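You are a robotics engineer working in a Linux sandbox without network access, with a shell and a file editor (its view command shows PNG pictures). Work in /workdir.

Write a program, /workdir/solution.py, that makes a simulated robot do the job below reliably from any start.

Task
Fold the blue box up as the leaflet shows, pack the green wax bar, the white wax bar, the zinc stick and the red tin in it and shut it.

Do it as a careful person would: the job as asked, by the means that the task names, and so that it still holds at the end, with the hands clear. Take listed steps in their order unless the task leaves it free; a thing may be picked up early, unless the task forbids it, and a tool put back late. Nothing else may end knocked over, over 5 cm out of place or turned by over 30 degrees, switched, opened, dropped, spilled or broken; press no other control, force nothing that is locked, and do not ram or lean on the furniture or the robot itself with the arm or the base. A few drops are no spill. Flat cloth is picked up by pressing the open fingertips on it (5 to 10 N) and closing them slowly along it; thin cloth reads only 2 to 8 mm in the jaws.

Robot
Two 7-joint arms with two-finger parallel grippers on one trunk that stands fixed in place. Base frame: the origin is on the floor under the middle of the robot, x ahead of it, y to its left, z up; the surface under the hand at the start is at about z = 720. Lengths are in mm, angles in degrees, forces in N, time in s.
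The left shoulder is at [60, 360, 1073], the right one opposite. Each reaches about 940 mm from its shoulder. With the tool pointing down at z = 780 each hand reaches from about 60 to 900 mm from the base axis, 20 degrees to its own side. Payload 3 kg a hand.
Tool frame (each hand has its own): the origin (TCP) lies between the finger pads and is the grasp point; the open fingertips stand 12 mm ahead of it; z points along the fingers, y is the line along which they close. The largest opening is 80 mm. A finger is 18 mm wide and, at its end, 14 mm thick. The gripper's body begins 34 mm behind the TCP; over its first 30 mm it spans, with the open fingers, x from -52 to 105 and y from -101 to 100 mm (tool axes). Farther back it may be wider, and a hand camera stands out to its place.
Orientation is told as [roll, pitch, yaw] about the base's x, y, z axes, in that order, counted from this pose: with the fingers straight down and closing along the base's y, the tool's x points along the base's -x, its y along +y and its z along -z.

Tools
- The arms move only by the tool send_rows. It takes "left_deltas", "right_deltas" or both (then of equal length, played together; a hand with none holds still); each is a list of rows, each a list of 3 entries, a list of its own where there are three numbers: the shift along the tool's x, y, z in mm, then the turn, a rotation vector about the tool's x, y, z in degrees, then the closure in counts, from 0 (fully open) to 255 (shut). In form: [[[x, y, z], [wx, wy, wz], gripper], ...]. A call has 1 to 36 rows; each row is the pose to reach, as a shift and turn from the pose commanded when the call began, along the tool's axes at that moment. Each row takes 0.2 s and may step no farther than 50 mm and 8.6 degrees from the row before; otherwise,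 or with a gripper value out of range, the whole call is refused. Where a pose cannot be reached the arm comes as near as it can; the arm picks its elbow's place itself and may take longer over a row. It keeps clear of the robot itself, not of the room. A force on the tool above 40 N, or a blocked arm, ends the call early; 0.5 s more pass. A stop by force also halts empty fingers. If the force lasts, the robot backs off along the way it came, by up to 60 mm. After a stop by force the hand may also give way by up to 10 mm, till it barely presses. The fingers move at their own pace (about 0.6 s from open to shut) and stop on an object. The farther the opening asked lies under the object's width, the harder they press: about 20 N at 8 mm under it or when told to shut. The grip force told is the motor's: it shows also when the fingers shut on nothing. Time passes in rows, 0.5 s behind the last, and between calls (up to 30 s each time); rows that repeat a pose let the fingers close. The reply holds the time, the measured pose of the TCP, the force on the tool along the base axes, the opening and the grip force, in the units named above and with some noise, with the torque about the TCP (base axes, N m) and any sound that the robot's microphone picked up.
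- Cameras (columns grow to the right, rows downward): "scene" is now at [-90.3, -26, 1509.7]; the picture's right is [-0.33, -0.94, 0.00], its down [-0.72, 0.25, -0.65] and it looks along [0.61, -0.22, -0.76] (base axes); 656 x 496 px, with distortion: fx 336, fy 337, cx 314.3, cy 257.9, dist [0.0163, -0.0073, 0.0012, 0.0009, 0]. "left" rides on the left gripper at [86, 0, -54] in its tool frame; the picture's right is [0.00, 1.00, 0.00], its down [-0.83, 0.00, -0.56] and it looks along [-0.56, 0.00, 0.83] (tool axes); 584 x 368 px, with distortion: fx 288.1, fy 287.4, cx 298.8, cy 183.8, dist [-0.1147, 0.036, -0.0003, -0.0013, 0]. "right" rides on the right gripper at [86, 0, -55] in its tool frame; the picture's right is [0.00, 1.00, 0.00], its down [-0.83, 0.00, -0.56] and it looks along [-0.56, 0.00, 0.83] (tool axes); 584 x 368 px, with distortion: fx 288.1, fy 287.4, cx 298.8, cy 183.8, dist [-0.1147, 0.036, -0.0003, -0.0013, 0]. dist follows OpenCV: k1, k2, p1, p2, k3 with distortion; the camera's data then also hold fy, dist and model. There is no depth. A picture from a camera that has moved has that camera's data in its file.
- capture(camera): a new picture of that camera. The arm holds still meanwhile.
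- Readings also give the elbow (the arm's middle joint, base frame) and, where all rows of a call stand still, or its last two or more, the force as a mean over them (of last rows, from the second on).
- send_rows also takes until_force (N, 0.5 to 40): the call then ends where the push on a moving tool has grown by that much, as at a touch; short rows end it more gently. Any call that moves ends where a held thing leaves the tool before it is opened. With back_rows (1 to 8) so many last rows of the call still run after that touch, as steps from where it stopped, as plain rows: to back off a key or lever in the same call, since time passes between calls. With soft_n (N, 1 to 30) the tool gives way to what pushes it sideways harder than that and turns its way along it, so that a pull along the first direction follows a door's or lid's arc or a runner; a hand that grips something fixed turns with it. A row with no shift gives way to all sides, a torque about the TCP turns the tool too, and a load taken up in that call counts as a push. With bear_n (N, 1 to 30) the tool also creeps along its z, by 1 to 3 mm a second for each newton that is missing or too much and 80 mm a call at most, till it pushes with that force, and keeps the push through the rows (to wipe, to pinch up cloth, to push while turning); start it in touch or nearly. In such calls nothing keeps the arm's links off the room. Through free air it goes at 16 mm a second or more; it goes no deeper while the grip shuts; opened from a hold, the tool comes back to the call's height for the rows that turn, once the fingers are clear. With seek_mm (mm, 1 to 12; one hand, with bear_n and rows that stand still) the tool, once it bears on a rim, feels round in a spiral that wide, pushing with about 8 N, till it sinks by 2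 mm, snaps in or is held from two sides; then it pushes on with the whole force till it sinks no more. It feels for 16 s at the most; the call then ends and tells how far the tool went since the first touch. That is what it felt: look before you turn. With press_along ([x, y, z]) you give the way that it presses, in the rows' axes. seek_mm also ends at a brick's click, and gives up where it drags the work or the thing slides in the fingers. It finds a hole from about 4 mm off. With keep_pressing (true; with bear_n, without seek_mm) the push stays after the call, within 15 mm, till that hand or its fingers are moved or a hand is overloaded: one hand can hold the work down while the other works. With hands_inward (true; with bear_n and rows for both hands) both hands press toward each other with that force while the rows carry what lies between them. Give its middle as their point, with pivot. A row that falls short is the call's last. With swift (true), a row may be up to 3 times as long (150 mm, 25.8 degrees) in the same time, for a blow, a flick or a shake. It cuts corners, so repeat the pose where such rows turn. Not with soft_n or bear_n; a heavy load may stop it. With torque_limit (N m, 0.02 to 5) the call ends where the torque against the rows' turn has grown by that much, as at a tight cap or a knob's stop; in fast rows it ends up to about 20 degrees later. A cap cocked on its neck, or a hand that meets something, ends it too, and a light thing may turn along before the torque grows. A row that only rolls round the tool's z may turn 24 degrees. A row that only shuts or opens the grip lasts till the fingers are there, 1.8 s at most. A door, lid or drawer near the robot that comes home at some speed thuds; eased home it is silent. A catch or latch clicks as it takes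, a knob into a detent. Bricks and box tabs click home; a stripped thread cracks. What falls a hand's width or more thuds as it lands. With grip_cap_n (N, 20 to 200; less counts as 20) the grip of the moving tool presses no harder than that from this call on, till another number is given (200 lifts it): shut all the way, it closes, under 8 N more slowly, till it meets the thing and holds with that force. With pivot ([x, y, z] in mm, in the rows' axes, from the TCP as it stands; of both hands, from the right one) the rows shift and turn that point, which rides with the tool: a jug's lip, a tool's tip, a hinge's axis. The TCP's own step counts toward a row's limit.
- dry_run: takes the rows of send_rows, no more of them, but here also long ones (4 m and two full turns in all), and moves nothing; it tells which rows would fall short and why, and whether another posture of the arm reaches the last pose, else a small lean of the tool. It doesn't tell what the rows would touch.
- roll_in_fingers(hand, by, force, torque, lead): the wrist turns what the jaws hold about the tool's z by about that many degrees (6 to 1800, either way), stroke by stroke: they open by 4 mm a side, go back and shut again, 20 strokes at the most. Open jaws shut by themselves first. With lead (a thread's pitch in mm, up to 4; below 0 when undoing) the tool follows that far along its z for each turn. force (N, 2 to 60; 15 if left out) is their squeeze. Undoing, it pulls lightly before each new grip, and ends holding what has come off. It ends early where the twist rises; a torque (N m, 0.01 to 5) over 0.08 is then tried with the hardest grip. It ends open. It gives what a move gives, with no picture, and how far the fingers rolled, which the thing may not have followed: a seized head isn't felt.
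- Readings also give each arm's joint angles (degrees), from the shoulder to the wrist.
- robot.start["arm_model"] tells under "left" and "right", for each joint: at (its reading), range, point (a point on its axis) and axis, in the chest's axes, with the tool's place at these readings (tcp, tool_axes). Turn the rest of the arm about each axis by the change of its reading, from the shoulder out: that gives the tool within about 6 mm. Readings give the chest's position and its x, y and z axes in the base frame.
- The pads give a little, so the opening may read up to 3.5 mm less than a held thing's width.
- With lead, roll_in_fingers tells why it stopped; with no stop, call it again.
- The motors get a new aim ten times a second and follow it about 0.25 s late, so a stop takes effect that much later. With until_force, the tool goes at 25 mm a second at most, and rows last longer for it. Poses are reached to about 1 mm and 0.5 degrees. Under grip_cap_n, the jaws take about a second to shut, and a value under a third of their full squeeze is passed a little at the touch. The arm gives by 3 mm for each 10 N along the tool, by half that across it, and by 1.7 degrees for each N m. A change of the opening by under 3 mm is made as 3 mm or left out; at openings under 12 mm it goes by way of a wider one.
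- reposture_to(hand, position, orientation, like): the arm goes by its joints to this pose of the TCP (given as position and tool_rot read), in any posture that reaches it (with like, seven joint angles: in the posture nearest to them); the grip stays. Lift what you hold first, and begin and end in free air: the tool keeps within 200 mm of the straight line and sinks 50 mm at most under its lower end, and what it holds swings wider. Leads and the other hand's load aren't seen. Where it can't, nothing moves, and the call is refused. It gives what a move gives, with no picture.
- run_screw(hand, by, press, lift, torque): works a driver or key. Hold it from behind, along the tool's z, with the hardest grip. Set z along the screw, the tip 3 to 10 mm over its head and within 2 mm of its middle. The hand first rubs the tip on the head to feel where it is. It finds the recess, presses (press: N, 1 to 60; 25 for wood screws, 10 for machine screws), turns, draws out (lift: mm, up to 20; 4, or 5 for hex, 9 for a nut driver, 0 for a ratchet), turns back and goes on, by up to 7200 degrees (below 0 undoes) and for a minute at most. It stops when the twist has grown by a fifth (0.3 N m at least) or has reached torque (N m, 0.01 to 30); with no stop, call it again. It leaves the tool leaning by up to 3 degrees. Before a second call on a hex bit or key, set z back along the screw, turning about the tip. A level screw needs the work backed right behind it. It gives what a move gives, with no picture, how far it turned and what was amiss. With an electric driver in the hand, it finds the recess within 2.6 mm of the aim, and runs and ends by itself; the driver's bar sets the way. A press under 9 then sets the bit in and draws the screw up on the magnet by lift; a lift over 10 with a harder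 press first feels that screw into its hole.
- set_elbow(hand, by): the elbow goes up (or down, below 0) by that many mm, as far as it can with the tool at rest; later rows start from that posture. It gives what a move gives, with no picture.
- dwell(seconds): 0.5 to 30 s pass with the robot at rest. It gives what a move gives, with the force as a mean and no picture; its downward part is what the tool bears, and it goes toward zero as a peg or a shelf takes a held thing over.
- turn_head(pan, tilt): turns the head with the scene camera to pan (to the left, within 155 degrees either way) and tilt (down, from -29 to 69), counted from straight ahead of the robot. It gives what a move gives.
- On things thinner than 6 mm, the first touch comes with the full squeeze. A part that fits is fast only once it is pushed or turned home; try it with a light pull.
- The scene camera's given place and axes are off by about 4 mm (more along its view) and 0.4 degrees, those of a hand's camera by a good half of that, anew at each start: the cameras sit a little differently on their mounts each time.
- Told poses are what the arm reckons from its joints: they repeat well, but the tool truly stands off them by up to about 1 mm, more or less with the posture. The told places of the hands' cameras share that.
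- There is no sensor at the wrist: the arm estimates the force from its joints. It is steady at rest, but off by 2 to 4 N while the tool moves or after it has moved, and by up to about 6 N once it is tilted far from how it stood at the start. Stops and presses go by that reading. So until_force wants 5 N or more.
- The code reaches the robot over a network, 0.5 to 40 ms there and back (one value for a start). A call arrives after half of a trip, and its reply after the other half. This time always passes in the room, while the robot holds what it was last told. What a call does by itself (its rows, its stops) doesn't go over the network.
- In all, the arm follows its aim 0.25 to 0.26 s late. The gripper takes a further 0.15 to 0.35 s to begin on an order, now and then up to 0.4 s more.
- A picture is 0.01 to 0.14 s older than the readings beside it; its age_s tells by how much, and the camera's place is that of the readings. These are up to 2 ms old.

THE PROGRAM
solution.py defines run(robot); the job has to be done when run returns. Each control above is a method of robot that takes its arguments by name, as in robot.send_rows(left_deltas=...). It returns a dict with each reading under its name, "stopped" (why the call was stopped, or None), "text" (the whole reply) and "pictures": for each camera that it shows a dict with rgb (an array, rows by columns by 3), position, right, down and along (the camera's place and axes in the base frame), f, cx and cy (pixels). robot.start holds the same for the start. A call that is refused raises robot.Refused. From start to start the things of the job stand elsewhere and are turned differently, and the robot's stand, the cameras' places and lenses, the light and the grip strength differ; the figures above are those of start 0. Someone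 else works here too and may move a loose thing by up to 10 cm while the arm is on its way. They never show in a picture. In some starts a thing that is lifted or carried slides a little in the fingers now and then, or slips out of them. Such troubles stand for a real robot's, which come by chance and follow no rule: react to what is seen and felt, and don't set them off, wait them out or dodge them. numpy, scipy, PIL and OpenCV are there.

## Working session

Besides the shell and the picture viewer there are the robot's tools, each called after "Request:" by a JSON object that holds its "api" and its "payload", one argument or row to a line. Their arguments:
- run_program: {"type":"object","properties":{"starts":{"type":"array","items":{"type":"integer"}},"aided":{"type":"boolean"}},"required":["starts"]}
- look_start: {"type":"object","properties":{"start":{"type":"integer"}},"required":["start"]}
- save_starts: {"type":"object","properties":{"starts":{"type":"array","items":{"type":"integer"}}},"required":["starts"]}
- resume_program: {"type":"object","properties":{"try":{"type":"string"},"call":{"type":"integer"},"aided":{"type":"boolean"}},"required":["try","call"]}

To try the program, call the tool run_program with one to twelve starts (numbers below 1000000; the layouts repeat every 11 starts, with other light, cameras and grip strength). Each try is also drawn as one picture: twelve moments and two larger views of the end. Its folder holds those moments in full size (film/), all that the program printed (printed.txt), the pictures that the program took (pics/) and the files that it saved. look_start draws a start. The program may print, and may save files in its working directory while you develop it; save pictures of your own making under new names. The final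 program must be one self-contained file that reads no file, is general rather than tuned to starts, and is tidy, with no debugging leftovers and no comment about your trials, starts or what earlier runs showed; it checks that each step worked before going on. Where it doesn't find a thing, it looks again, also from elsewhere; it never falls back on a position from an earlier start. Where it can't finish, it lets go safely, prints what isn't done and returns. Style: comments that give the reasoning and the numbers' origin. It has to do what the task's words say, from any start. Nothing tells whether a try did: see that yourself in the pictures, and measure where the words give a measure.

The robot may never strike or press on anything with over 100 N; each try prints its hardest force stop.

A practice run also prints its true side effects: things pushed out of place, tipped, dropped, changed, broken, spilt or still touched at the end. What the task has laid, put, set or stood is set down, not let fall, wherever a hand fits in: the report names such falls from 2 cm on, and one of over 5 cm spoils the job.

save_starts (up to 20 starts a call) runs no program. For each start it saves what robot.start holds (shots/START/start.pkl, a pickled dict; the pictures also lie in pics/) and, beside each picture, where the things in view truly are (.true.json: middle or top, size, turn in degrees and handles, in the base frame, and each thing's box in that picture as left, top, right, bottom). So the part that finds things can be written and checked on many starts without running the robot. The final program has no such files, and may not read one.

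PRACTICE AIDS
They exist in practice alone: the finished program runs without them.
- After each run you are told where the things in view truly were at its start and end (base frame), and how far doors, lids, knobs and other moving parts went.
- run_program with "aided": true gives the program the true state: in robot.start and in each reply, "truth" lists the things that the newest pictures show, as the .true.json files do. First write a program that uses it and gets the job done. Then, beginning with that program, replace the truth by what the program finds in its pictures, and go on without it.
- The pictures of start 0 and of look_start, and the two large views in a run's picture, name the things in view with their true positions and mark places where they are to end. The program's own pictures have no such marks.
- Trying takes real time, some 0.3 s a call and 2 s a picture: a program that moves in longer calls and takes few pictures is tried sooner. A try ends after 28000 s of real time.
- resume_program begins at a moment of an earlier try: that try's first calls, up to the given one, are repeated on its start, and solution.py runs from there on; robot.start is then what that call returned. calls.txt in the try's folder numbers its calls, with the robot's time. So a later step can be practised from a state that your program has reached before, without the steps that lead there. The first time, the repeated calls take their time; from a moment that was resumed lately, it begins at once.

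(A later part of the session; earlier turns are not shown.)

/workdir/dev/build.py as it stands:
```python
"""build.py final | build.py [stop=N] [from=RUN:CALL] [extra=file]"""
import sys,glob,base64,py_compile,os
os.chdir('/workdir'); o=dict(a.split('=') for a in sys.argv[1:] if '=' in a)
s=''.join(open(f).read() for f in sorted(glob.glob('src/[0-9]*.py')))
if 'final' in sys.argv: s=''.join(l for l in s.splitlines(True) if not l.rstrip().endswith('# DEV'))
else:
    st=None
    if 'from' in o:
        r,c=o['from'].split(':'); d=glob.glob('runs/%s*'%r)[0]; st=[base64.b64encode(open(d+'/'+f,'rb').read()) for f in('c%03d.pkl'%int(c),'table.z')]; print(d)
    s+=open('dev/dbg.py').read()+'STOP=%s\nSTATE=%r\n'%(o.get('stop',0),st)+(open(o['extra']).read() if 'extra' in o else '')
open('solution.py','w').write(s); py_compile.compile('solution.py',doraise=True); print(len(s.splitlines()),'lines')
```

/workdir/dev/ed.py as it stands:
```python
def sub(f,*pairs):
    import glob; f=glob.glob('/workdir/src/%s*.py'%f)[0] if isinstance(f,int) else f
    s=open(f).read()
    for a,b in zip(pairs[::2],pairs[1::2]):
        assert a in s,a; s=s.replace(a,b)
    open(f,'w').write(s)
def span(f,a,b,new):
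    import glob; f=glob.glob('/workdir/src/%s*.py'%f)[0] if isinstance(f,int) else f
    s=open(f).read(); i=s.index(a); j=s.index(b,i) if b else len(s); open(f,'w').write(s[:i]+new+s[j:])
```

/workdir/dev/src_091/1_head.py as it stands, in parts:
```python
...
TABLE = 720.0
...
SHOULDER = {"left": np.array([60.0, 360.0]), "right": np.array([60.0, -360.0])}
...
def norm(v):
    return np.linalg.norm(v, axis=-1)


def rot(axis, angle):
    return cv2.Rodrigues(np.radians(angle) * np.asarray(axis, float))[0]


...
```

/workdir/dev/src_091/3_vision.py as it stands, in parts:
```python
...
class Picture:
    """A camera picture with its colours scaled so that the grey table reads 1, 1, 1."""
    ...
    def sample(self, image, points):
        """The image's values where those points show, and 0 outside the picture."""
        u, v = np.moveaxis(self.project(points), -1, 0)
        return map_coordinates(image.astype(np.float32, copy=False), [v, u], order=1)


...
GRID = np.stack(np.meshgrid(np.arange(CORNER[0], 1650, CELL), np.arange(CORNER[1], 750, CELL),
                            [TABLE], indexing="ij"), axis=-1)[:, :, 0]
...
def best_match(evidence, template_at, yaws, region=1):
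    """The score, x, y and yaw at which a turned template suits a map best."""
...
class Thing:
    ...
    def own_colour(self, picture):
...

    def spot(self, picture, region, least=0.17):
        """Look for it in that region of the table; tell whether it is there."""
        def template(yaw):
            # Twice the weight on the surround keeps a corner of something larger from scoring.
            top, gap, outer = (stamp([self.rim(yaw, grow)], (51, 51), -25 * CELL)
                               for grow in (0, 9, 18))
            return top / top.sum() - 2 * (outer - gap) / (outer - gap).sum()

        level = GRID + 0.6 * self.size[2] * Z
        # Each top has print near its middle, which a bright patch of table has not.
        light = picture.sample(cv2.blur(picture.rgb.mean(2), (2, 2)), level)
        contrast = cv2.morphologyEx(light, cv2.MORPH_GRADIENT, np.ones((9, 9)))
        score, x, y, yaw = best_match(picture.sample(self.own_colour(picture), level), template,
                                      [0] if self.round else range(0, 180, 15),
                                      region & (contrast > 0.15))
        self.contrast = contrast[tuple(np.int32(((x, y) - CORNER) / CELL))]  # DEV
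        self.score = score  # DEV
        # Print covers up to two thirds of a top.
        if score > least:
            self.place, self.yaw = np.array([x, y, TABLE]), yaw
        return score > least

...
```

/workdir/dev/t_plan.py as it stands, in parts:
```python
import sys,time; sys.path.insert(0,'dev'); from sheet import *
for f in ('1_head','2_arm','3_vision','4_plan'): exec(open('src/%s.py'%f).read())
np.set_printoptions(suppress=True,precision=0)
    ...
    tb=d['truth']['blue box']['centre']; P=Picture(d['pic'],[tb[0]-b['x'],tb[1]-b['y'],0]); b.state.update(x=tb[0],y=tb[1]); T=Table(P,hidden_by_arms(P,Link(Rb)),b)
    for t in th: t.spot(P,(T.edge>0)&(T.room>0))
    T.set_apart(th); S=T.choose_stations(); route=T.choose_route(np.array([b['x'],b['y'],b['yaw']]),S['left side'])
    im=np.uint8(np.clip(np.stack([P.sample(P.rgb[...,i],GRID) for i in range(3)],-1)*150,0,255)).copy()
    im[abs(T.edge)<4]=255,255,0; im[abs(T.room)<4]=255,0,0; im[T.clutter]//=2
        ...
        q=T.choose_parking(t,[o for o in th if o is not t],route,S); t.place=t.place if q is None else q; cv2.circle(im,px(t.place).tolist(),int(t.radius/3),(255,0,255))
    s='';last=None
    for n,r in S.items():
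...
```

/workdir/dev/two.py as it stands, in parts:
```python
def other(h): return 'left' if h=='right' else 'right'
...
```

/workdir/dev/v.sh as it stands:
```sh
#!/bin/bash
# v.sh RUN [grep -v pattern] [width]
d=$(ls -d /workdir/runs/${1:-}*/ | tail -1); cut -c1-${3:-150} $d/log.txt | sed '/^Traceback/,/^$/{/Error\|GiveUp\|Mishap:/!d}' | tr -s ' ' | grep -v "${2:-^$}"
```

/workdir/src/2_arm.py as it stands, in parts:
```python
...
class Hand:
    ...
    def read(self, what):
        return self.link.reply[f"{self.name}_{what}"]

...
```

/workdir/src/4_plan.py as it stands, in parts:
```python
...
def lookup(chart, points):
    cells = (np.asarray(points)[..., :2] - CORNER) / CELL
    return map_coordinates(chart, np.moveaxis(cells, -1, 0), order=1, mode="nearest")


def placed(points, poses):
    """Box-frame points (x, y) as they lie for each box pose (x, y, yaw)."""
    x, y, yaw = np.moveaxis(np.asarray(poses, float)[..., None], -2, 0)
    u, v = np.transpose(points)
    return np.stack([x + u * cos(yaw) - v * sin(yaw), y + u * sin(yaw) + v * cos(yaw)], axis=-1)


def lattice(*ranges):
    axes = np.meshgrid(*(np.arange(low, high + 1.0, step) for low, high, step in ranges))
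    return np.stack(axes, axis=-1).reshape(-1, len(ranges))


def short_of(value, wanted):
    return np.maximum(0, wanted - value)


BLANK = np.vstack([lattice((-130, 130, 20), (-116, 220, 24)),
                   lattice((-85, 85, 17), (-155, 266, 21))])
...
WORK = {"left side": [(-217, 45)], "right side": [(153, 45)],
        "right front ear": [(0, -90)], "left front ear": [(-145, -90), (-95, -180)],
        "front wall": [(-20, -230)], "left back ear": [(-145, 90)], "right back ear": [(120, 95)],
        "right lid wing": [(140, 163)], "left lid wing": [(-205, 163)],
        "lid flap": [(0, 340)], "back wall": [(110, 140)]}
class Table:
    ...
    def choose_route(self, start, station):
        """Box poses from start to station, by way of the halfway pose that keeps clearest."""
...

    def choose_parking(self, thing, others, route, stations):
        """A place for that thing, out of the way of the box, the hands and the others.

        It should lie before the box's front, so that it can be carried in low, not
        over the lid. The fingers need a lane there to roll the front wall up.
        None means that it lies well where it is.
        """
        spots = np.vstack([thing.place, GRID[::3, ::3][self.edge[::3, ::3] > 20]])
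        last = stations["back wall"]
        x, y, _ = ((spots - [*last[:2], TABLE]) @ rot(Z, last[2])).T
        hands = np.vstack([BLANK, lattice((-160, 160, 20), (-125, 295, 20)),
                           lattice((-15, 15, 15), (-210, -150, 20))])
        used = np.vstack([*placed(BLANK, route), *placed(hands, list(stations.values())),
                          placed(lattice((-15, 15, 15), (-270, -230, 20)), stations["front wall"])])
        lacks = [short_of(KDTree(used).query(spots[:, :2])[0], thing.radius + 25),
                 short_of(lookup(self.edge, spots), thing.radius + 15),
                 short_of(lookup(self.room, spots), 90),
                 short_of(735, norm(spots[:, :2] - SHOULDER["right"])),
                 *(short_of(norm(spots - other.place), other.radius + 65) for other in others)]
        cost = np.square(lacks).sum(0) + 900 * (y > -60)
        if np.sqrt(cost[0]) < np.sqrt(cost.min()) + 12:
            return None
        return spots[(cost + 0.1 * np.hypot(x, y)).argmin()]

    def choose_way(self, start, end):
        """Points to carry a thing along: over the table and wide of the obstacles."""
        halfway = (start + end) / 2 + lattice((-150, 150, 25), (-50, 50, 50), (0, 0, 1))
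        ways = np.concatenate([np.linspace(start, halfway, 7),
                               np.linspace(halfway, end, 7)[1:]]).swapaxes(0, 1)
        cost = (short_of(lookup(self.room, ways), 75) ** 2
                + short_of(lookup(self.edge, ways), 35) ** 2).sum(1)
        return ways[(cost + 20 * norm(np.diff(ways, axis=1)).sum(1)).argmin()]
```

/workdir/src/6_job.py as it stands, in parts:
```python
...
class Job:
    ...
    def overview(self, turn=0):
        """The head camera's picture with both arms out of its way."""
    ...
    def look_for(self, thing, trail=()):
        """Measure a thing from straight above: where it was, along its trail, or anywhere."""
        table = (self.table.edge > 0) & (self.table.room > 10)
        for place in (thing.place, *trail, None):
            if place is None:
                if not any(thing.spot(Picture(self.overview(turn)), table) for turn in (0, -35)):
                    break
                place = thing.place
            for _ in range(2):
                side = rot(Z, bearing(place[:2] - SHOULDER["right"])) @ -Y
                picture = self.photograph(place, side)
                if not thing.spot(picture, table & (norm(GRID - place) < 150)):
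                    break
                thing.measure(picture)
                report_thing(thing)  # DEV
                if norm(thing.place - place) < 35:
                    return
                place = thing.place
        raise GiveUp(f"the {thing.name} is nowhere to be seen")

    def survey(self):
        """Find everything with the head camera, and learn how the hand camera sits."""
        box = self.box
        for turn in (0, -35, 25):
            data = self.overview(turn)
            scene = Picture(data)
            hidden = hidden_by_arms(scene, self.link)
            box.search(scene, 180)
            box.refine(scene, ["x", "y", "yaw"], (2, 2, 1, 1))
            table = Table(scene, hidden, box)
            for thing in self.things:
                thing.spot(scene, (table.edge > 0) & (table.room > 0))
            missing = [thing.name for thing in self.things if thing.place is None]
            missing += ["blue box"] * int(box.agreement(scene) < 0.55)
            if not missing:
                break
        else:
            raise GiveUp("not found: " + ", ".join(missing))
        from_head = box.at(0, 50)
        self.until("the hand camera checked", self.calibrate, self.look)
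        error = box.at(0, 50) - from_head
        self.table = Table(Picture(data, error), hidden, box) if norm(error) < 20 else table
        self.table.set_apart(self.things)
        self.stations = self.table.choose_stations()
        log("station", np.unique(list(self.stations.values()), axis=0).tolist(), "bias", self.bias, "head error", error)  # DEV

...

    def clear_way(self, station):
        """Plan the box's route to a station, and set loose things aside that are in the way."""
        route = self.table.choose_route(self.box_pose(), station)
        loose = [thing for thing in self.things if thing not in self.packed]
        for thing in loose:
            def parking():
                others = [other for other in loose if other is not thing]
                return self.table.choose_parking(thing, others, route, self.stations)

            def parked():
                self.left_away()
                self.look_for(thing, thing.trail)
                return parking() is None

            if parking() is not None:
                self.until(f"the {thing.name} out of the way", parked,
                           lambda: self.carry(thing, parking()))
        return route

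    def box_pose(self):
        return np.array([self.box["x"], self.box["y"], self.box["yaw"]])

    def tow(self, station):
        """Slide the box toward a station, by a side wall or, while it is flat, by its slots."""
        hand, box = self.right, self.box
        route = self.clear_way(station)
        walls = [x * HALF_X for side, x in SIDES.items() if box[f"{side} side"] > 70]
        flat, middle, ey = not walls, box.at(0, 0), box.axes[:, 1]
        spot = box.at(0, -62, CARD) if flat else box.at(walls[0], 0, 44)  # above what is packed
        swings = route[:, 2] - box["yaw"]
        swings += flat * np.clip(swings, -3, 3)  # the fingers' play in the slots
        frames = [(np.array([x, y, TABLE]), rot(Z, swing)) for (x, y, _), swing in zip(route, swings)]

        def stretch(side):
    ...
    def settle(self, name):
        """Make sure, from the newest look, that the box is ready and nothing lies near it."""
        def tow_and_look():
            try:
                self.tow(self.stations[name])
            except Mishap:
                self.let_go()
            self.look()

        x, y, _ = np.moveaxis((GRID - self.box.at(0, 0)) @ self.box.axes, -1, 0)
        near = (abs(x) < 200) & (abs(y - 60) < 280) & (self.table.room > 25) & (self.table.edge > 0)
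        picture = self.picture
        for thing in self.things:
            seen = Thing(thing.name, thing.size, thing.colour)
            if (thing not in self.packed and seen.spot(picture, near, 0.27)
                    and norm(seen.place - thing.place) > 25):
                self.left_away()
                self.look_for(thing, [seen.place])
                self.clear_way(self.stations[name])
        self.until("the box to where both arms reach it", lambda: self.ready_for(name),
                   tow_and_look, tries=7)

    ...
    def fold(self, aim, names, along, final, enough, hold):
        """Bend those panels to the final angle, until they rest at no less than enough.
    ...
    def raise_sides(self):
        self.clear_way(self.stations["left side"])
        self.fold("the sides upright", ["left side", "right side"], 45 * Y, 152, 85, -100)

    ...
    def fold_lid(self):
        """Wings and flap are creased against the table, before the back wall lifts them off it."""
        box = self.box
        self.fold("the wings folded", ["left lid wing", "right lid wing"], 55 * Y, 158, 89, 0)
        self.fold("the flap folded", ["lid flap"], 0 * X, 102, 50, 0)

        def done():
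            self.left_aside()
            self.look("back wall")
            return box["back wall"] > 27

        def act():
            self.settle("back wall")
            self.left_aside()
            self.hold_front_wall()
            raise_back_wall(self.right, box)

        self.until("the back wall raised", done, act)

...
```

View /tmp/a.png

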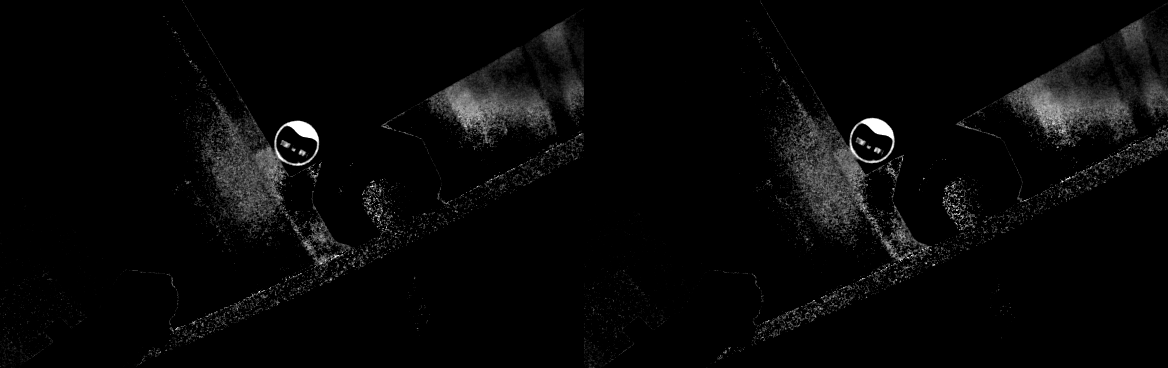

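```bash
cd /workdir && cat dev/ed.py && cat > /tmp/e.py <<'E'
exec(open('dev/ed.py').read())
sub(3,'''    def spot(self, picture, region, least=0.17):''','''    def spot(self, picture, table, region, least=0.17):''',
'''        score, x, y, yaw = best_match(picture.sample(self.own_colour(picture), level), template,
                                      [0] if self.round else range(0, 180, 15),
                                      region & (contrast > 0.15))
''','''        evidence = picture.sample(self.own_colour(picture), level) * (table.edge > 0)
        score, x, y, yaw = best_match(evidence, template, [0] if self.round else range(0, 180, 15),
                                      region & (table.edge > 0) & (contrast > 0.15))
''')
sub(6,'''        table = (self.table.edge > 0) & (self.table.room > 10)
''','''        table, free = self.table, self.table.room > 10
''','''                if not any(thing.spot(Picture(self.overview(turn)), table) for turn in (0, -35)):
''','''                views = (Picture(self.overview(turn)) for turn in (0, -35))
                if not any(thing.spot(view, table, free) for view in views):
''','''thing.spot(picture, table & (norm(GRID - place) < 150))''','''thing.spot(picture, table, free & (norm(GRID - place) < 150))''',
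'''thing.spot(scene, (table.edge > 0) & (table.room > 0))''','''thing.spot(scene, table, table.room > 0)''',
''' & (self.table.room > 25) & (self.table.edge > 0)''',''' & (self.table.room > 25)''',
'''seen.spot(picture, near, 0.27)''','''seen.spot(picture, self.table, near, 0.27)''')
sub(4,'''                 short_of(lookup(self.edge, spots), thing.radius + 15),''','''                 3 * short_of(lookup(self.edge, spots), thing.size[0] / 2 + 22),''',
'other.radius + 65','other.radius + 58')
E
python3 /tmp/e.py; sed -i 's/t.spot(P,(T.edge>0)&(T.room>0))/t.spot(P,T,T.room>0)/' dev/t_plan.py; grep -n "spot(" dev/t_*.py | cut -c1-160; python3 dev/t_plan.py
```

```text
def sub(f,*pairs):
    import glob; f=glob.glob('/workdir/src/%s*.py'%f)[0] if isinstance(f,int) else f
    s=open(f).read()
    for a,b in zip(pairs[::2],pairs[1::2]):
        assert a in s,a; s=s.replace(a,b)
    open(f,'w').write(s)
def span(f,a,b,new):
    import glob; f=glob.glob('/workdir/src/%s*.py'%f)[0] if isinstance(f,int) else f
    s=open(f).read(); i=s.index(a); j=s.index(b,i) if b else len(s); open(f,'w').write(s[:i]+new+s[j:])
dev/t_false.py:1:# true and false scores of spot() in every hand picture of some runs
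dev/t_false.py:18:            th.spot(P,table&under&(norm(GRID-c)>60),0); res.setdefault((th.name,'false'),[]).append((round(float(th.score),2),r,n,th.place[:2]
dev/t_false.py:20:                th.spot(P,norm(GRID-c)<30,0); res.setdefault((th.name,'true'),[]).append((round(float(th.score),2),r,n))
dev/t_plan.py:15:    for t in th: t.spot(P,T,T.room>0)
dev/t_scene.py:8:        if t: th.spot(P,norm(GRID-t['centre'])<30); o.setdefault(th.name,[]).append((round(float(th.score),2),round(float(th.contrast),2)))
dev/t_thing.py:9:            P=P or Picture(d['pic'],d['bias']); ok=th.spot(P,norm(GRID-t['centre'])<150)
0 3.2s  [ 545. -210.  191.] ls0 rs0 rfe0 lfe0 fw0 lbe0 rbe0 rlw0 llw0 lf0 bw0
1 3.1s  [ 515. -240.  182.] ls0
    [ 515. -130.  182.] rs1 rfe1
    [ 520. -230.  194.] lfe18
    [ 520. -240.  185.] fw1 lbe1 rbe1
    [ 520. -240.  188.] rlw2 llw2 lf2 bw2
2 3.1s  [ 540. -200.  194.] ls0 rs0 rfe0 lfe0 fw0 lbe0 rbe0 rlw0 llw0 lf0 bw0
4 2.9s  [ 480. -200.  176.] ls0
    [ 540. -190.  185.] rs0 rfe0 lfe0 fw0 lbe0 rbe0 rlw0
    [ 500. -130.  176.] llw0 lf0
    [ 540. -190.  185.] bw0
5 2.9s  [ 560. -220.  188.] ls17 rs17 rfe17
    [ 550. -230.  191.] lfe20 fw19 lbe19 rbe19 rlw19 llw19 lf19 bw19
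7 2.9s  [ 555. -210.  194.] ls0 rs0 rfe0 lfe0 fw0 lbe0 rbe0 rlw0 llw0 lf0 bw0
9 3.0s  [ 470. -260.  179.] ls0
    [ 510. -130.  176.] rs0 rfe0
    [ 500. -250.  194.] lfe0 fw0 lbe0 rbe3 rlw0 llw0 lf0 bw0
10 3.1s  [ 555. -200.  191.] ls0 rs0 rfe0 lfe0 fw0 lbe0 rbe0 rlw0 llw0 lf0 bw0
```

View /tmp/a.png

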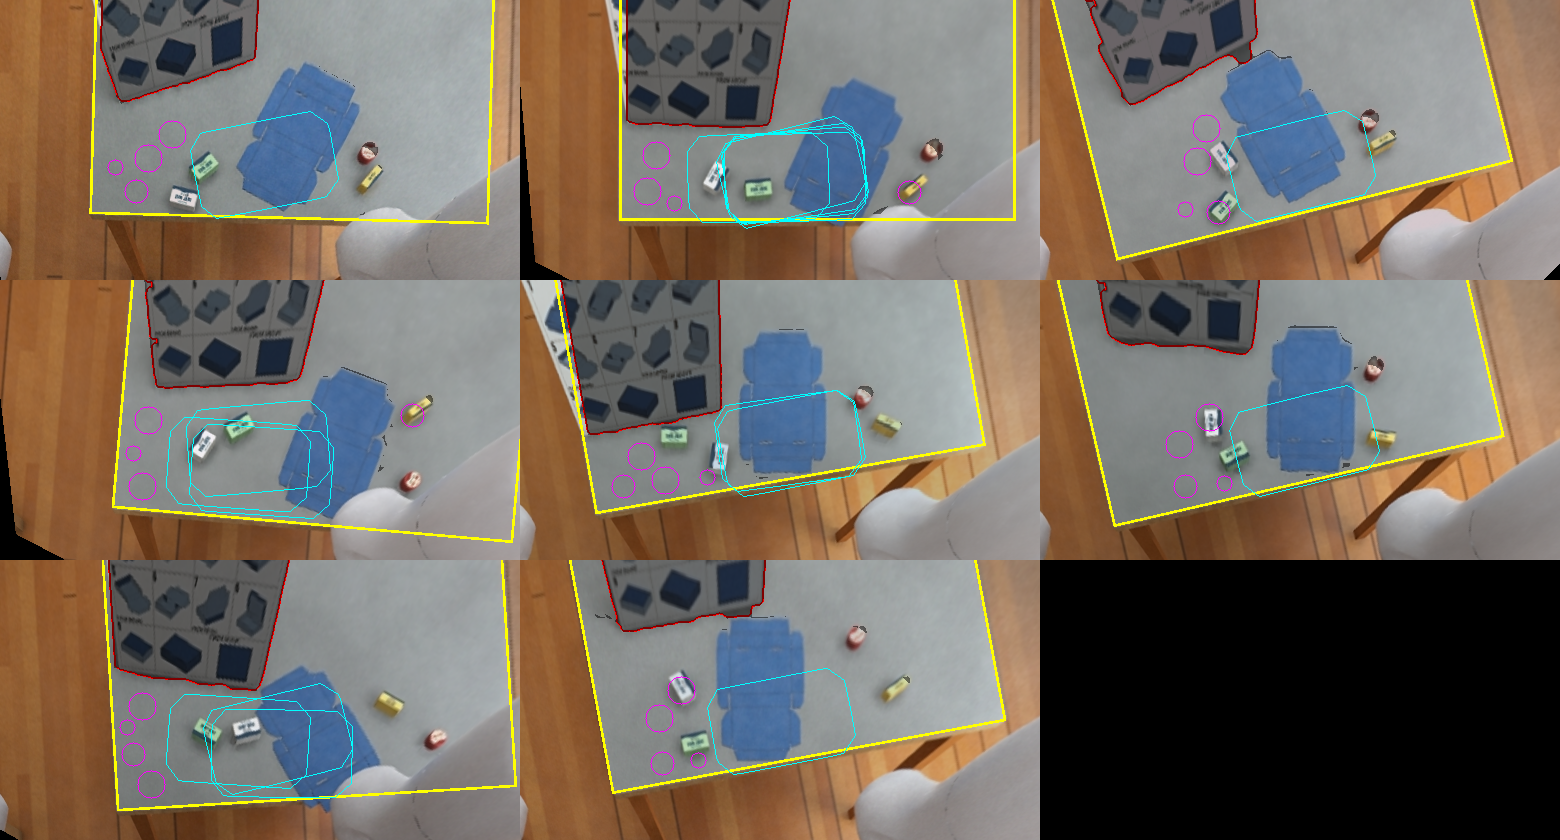

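```bash
cd /workdir && cat > /tmp/e.py <<'E'
exec(open('dev/ed.py').read())
span(4,'    def choose_parking(','    def choose_way(','''    def choose_parking(self, thing, others, route, stations):
        """A place for that thing, clear of the others, the route and the stations to come.

        By the last station it should lie before the box's front, so that it can be
        carried in low, not over the lid. None means that it lies well where it is.
        """
        spots = np.vstack([thing.place, GRID[::3, ::3][self.edge[::3, ::3] > 20]])
        last = stations["back wall"]
        x, y, _ = ((spots - [*last[:2], TABLE]) @ rot(Z, last[2])).T
        hands = np.vstack([BLANK, lattice((-160, 160, 20), (-125, 295, 20))])
        used = [*placed(BLANK, route), *placed(hands, list(stations.values()))]
        if "front wall" in stations:  # the fingers need a lane to roll it up
            used.append(placed(lattice((-15, 15, 15), (-270, -150, 20)), stations["front wall"]))
        lacks = [short_of(KDTree(np.vstack(used)).query(spots[:, :2])[0], thing.radius + 25),
                 3 * short_of(lookup(self.edge, spots), thing.size[0] / 2 + 22),
                 short_of(lookup(self.room, spots), 90),
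                 short_of(735, norm(spots[:, :2] - SHOULDER["right"])),
                 *(short_of(norm(spots - other.place), other.radius + 62) for other in others),
                 (y > -60) * (18 if len(stations) > 1 else 35)]
        lack = norm(np.transpose(lacks))
        if lack[0] < lack.min() + 12:
            return None
        return spots[(lack ** 2 + 0.1 * np.hypot(x, y)).argmin()]

''')
sub(6,'''    def clear_way(self, station):
        """Plan the box's route to a station, and set loose things aside that are in the way."""
        route = self.table.choose_route(self.box_pose(), station)
''','''    def clear_way(self, name):
        """Plan the box's route to that panel's station, and set things aside that are in the way."""
        route = self.table.choose_route(self.box_pose(), self.stations[name])
        coming = dict(list(self.stations.items())[list(WORK).index(name):])
''','route, self.stations)','route, coming)',
'''    def tow(self, station):''','''    def tow(self, name):''','route = self.clear_way(station)','route = self.clear_way(name)',
'self.tow(self.stations[name])','self.tow(name)','self.clear_way(self.stations[name])','self.clear_way(name)',
'self.clear_way(self.stations["left side"])','self.clear_way("left side")',
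'''        self.fold("the flap folded", ["lid flap"], 0 * X, 102, 50, 0)
''','''        self.fold("the flap folded", ["lid flap"], 0 * X, 102, 50, 0)
        self.clear_way("back wall")
''')
sub('dev/t_plan.py','''    s='';last=None''','''    S2={'back wall':S['back wall']}; r2=T.choose_route(S['lid flap'],S['back wall'])
    for t in th:
        q=T.choose_parking(t,[o for o in th if o is not t],r2,S2)
        if q is not None: t.place=q; cv2.circle(im,px(t.place).tolist(),int(t.radius/3),(0,0,255))
    s='';last=None''')
E
python3 /tmp/e.py; python3 dev/t_plan.py >/dev/null; python3 dev/build.py
```

```text
1677 lines
```

View /tmp/a.png

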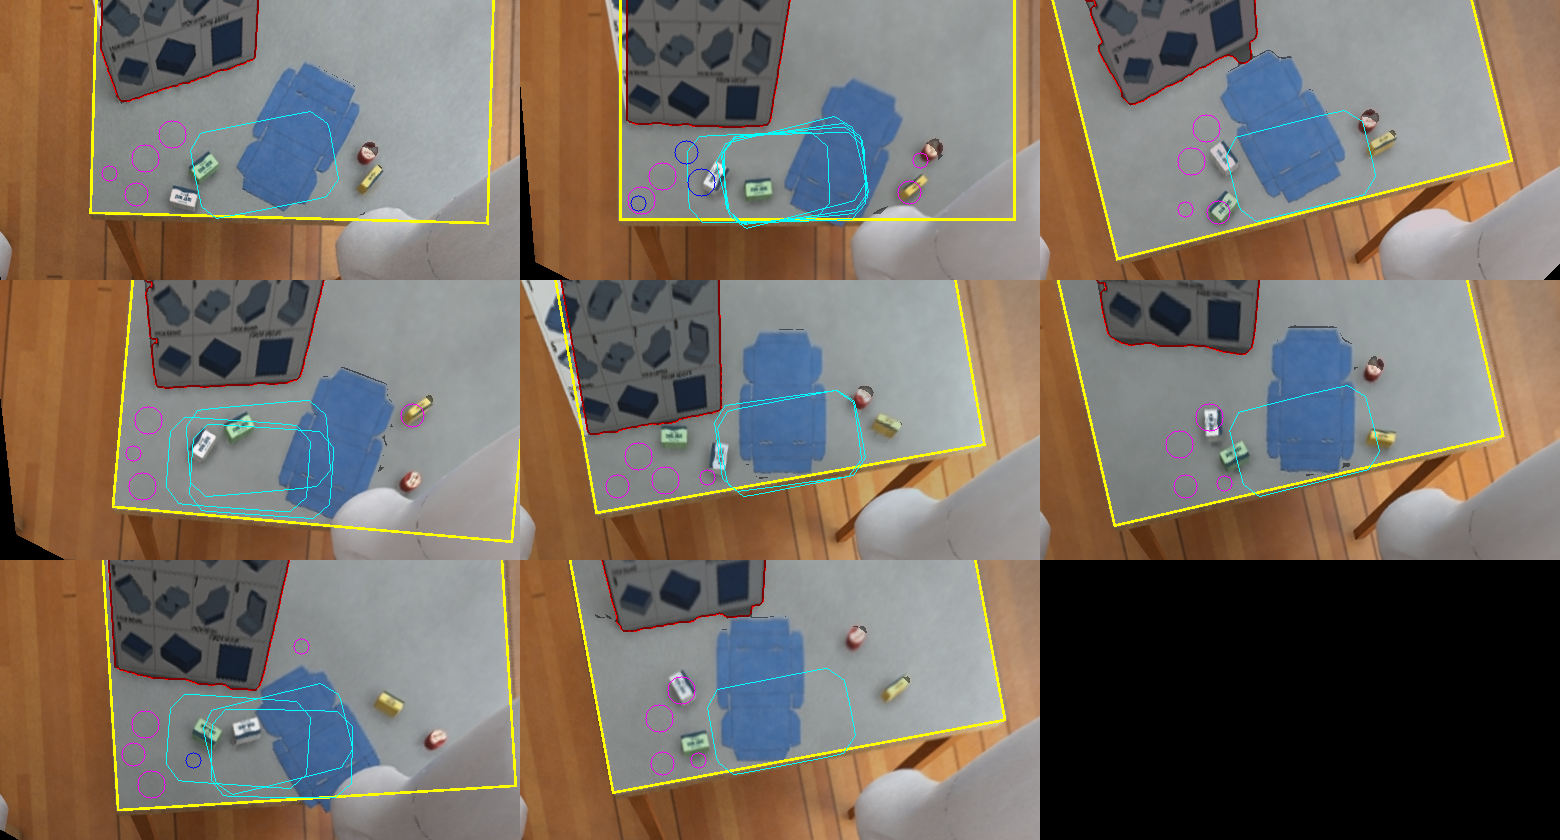

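```bash
cd /workdir && cat > /tmp/t.py <<'E'
import sys; sys.argv=['x','9']
s=open('dev/t_plan.py').read()
s=s.replace("    im=np.uint8","    print([(t.name,t.place,lookup(T.room,[t.place]),lookup(T.edge,[t.place])) for t in th])\n    im=np.uint8",1)
exec(s)
cv2.imwrite('/tmp/a.png',cv2.resize(im[20:330,0:560][::-1,::-1,::-1],None,fx=2,fy=2))
E
python3 /tmp/t.py
```

```text
[('green wax bar', array([513., -91., 720.]), array([162.]), array([198.])), ('white wax bar', array([ 540., -208.,  720.]), array([120.]), array([218.])), ('zinc stick', array([ 597., -622.,  720.]), array([377.]), array([250.])), ('red tin', array([ 492., -760.,  720.]), array([540.]), array([136.]))]
9 3.3s  [ 470. -260.  179.] ls0
    [ 510. -130.  176.] rs0 rfe0
    [ 500. -250.  194.] lfe0 fw0 lbe0 rbe3 rlw0 llw0 lf0 bw0
```

View /tmp/a.png

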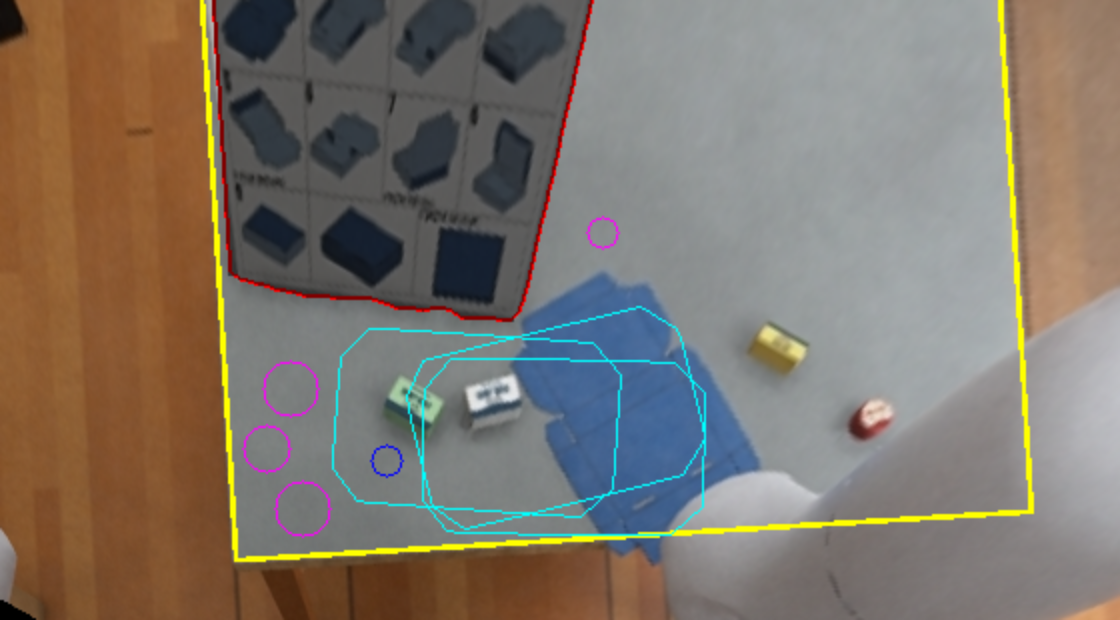

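```bash
cd /workdir && cat > /tmp/t.py <<'E'
import sys; sys.argv=['x','9']
s=open('dev/t_plan.py').read()
s=s.replace("exec(open('src/%s.py'%f).read())","exec(open('src/%s.py'%f).read().replace('        if lack[0] <','        print(thing.name,np.array(lacks)[:,0],np.array(lacks)[:,lack.argmin()],spots[lack.argmin()])\\n        if lack[0] <'))",1)
s=s.replace("    im=np.uint8","    print(route[::3])\n    im=np.uint8",1)
exec(s)
E
python3 /tmp/t.py
```

```text
[[ 463. -449.  -59.]
 [ 458. -471.  -93.]
 [ 452. -493. -127.]
 [ 446. -514. -160.]
 [ 454. -430. -167.]
 [ 462. -345. -174.]
 [ 470. -260. -181.]]
green wax bar [66.  0.  0.  0.  0.  0.  0.  0.] [0. 0. 0. 0. 0. 0. 0. 0.] [366.  83. 720.]
white wax bar [68.  0.  0.  0.  0.  0.  0. 18.] [0. 0. 0. 0. 0. 0. 0. 0.] [366.  83. 720.]
zinc stick [59.  0.  0.  0.  0.  0.  0. 18.] [ 0.  3.  0.  0. 10.  2.  0.  0.] [465. 128. 720.]
red tin [42.  0.  0.  0.  0.  0.  0. 18.] [ 0.  0.  0.  0.  0.  0.  0. 18.] [ 411. -916.  720.]
green wax bar [0. 0. 0. 0. 0. 3. 0. 0.] [0. 0. 0. 0. 0. 0. 0. 0.] [375. -34. 720.]
white wax bar [0. 0. 0. 0. 0. 0. 0. 0.] [0. 0. 0. 0. 0. 0. 0. 0.] [375.  74. 720.]
zinc stick [ 0.  3.  0.  0. 10.  2.  0.  0.] [0. 0. 0. 0. 0. 0. 0. 0.] [375. -43. 720.]
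red tin [ 0.  0.  0.  0.  0.  0.  0. 35.] [0. 0. 0. 0. 0. 0. 0. 0.] [366. -61. 720.]
9 3.3s  [ 470. -260.  179.] ls0
    [ 510. -130.  176.] rs0 rfe0
    [ 500. -250.  194.] lfe0 fw0 lbe0 rbe3 rlw0 llw0 lf0 bw0
```

```bash
cd /workdir && cat > /tmp/e.py <<'E'
exec(open('dev/ed.py').read())
sub(4,'''        return spots[(lack ** 2 + 0.1 * np.hypot(x, y)).argmin()]
''','''        awkward = 0.1 * np.hypot(x, y) + 0.7 * short_of(lookup(self.room, spots), 150)
        return spots[(lack ** 2 + awkward).argmin()]
''')
E
python3 /tmp/e.py; python3 dev/t_plan.py 9 >/dev/null; python3 dev/build.py; cat dev/x.sh
```

```text
1678 lines
#!/bin/bash
# x.sh RUN : the trouble and the outcomes only
/workdir/dev/v.sh "$1" 'roll \| push\|shut[0-9]\|bite\|a[01].[0-9][0-9] | $\|^grip\|^set\| ear [0-9]\|^#####\|lifted 1\|wall top\|force changed\|out of the way t\|packed t\| tuck \| 171 \|left): the held'"${2:+\\|$2}" 260 | sed 's/ out of reach, approached as far as the arm can//; s/ at its end (1 is at the shoulder)//; s/the box to where both arms reach it/tow/; s/ rolled over and locked//' | grep -v '^\(green\|white\|zinc\|red\)[^E]*$' | cut -c1-170
cd /workdir; python3 - "$1" <<'P'
import sys,glob; sys.path.insert(0,'dev'); from calls import calls
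C=calls(sorted(glob.glob('runs/%s*'%sys.argv[1]))[-1][5:]); last=None
for n in sorted(C):
    for t in C[n][2].get('truth') or []:
        if t['name']=='leaflet' and (t['centre'],t['yaw'])!=last: last and print('LEAFLET',n,last,t['centre']); last=t['centre'],t['yaw']
P
```

Request:
{"api": "run_program", "payload": {
  "starts": [9],
  "aided": true
}}

```text
start 9: the program ran to its end; ended at 1352 s after 700 calls; force stops 2, the hardest at 40 N; side effects: none; picture: runs/093_start9/film.png
truly, at the start (base frame, mm): blue box middle [463.0, -449.0, 721.0], turned -60.0 degrees; green wax bar middle [517.0, -91.0, 732.0], turned -121.0 degrees; blue box inside top [464.0, -448.0, 723.0], turned -60.0 degrees; white wax bar middle [526.0, -208.0, 732.0], turned -75.0 degrees; zinc stick middle [601.0, -627.0, 733.0], turned 60.0 degrees; red tin middle [497.0, -765.0, 731.0], turned -70.0 degrees; blue box right front ear middle [441.0, -590.0, 721.0], turned to 0.0 degrees (shut 90.0, open 0.0); blue box right side middle [519.0, -545.0, 721.0], turned to 0.0 degrees (shut 90.0, open 0.0); blue box front wall middle [386.0, -493.0, 721.0], turned to -0.0 degrees (shut 90.0, open 0.0); blue box wall top middle [366.0, -505.0, 721.0], turned to -0.0 degrees (shut 90.0, open 0.0); blue box inner wall middle [347.0, -516.0, 721.0], turned to -0.0 degrees (shut 90.0, open 0.0); blue box right back ear middle [595.0, -501.0, 721.0], turned to 0.0 degrees (shut 90.0, open 0.0); blue box back wall middle [540.0, -404.0, 721.0], turned to -0.0 degrees (shut 90.0, open 0.0); blue box left front ear middle [329.0, -398.0, 721.0], turned to -0.0 degrees (shut 90.0, open 0.0); blue box left side middle [407.0, -353.0, 721.0], turned to 0.0 degrees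 (shut 90.0, open 0.0); blue box left back ear middle [484.0, -309.0, 721.0], turned to 0.0 degrees (shut 90.0, open 0.0)
truly, at the end (base frame, mm): blue box middle [496.0, -245.0, 721.0], turned -166.0 degrees; green wax bar middle [549.0, -220.0, 735.0], turned -77.0 degrees; blue box inside top [497.0, -247.0, 723.0], turned -166.0 degrees; white wax bar middle [440.0, -246.0, 735.0], turned -77.0 degrees; blue box lid middle [498.0, -252.0, 759.0], turned to 94.0 degrees (shut 90.0, open 0.0); blue box left back ear middle [579.0, -293.0, 741.0], turned to 89.3 degrees (shut 90.0, open 0.0); blue box back wall middle [513.0, -313.0, 741.0], turned to 86.8 degrees (shut 90.0, open 0.0); blue box left lid wing middle [581.0, -230.0, 745.0], turned to 94.8 degrees (shut 90.0, open 0.0); blue box left side middle [585.0, -224.0, 741.0], turned to 90.2 degrees (shut 90.0, open 0.0); blue box wall top middle [481.0, -181.0, 761.0], turned to 88.6 degrees (shut 90.0, open 0.0); blue box right back ear middle [444.0, -325.0, 741.0], turned to 89.7 degrees (shut 90.0, open 0.0); blue box lid flap middle [483.0, -189.0, 743.0], turned to 85.3 degrees (shut 90.0, open 0.0); blue box inner wall middle [482.0, -185.0, 742.0], turned to 90.4 degrees (shut 90.0, open 0.0); blue box left front ear middle [546.0, -165.0, 741.0], turned to 89.5 degrees (shut 90.0, open 0.0); blue box right lid wing middle [413.0, -270.0, 745.0], turned to 89.4 degrees (shut 90.0, open 0.0); blue box front wall middle [480.0, -178.0, 741.0], turned to 89.2 degrees (shut 90.0, open 0.0)
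truly, parts that move: blue box right front ear turns from 90 (shut) to 0 (open) degrees: 0 at the start, -27.8 to 148.1 on the way, 89.5 at the end; blue box right side turns from 90 (shut) to 0 (open) degrees: 0 at the start, 0 to 148 on the way, 89.3 at the end; blue box front wall turns from 90 (shut) to 0 (open) degrees: -0 at the start, -0.1 to 91.6 on the way, 89.2 at the end; blue box wall top turns from 90 (shut) to 0 (open) degrees: -0 at the start, -0 to 98.6 on the way, 88.6 at the end; blue box inner wall turns from 90 (shut) to 0 (open) degrees: -0 at the start, -0 to 107.6 on the way, 90.4 at the end; blue box right back ear turns from 90 (shut) to 0 (open) degrees: 0 at the start, -27.8 to 157.9 on the way, 89.7 at the end; blue box back wall turns from 90 (shut) to 0 (open) degrees: -0 at the start, -0.4 to 90.8 on the way, 86.8 at the end; blue box left front ear turns from 90 (shut) to 0 (open) degrees: -0 at the start, -55.4 to 152 on the way, 89.5 at the end
The box is folded, packed and shut.
```

```bash
cd /workdir; dev/x.sh 093 | head -80
```

```text
station [[470.0, -260.0, 179.0], [500.0, -250.0, 194.0], [510.0, -130.0, 176.0]] bias [-3.1 3.2 5.7] head error [2.6 3.8 0. ]
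look 76 a0.87 BEl-3 BEr-7 | [463 -449 -60]
== the sides upright t141
== tow t141
 ! 84 row 4 (right): the force passed its limit at 40 N
look 89 a0.91 | [447 -424 -170]
== tow t167
 ! 95 row 12 (right): the force passed its limit at 40 N
look 100 a0.90 | [456 -351 -176]
== tow t187
 towed 106 r -4 -68 18 F 1 8 18 w76 [467 -268 177]
look 130 a0.87 Sl17 | [462 -268 177] Sl20
 over 0.1 149 r -78 45 26 F -7 1 9 w0 Sl156 FEl-55 BEl-56
look 159 a0.94 Sl93 FEl-30 BEl-28 BEr-3 | Sl92 FEl-26 BEl-26
== the sides upright t306
== tow t306
 towed 165 r -92 -0 44 F -0 -1 0 w2 [510 -130 176] Sl89
look 188 a0.91 Sr18 | [512 -132 176] Sr19
 over -0.4 206 r 78 44 28 F 7 -0 9 w0 Sr148 FEr-28 BEr-28
look 216 a0.98 Sr88 FEr-15 BEr-14 | Sr88 BEr-13
== the front ears folded in t427
look 242 a0.97 FEr86 | Sr88 FEr86
== the front ears folded in t473
== tow t473
 towed 248 r -92 0 44 F 0 1 1 w2 [500 -251 -166]
look 276 a0.99 FEl90 | Sl92 FEl89
== the front wall t546
look 298 a0.96 I19 | 
== the front wall t592
 ! 334 heard: click, click
look 343 a1.00 F87 T85 I96 | 
== the front wall t666
== the back ears folded in t689
look 391 a0.96 BEl95 BEr95 | BEl94 BEr93
look 393 a0.96 Wl-3 | 
== the wings folded t761
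look 411 a0.95 Wr11 | 
look 430 a0.96 Wl14 | [497 -253 -166] Wl21
 over 0.0 447 r 77 163 24 F -2 -1 8 w0 Wr151
 ! 455 the right forearm leant on something, up to 10 N
 ! 456 the right forearm leant on something, up to 21 N
 over -0.7 458 r -79 164 23 F -4 4 5 w0 Wl160
look 468 a0.94 Wl98 Wr91 | Wl95
look 470 a0.99 fl9 | Wr89
== the flap folded t922
look 489 a0.98 fl15 | [494 -248 -167] fl21
 over -0.8 506 r 0 245 32 F -0 6 0 w0 fl108
look 516 a0.99 fl63 | fl63
look 552 a0.94 fl59 | 
== the back wall raised t1075
 raised 565 r 87 68 141 F -1 2 -2 w3 L3
look 574 a0.92 B37 | B38 L0
look 593 a0.93 | [497 -248 -167]
look 672 a0.94 ERR[ 0.8 2. -0.2] | 
== the lid shut t1294
 180 694 r -22 36 42 F 1 1 -1 w80 [496 -245 -166] BEl89 L94 fl85
look 700 a0.92 B87 L92 fl70 | BEr90
```

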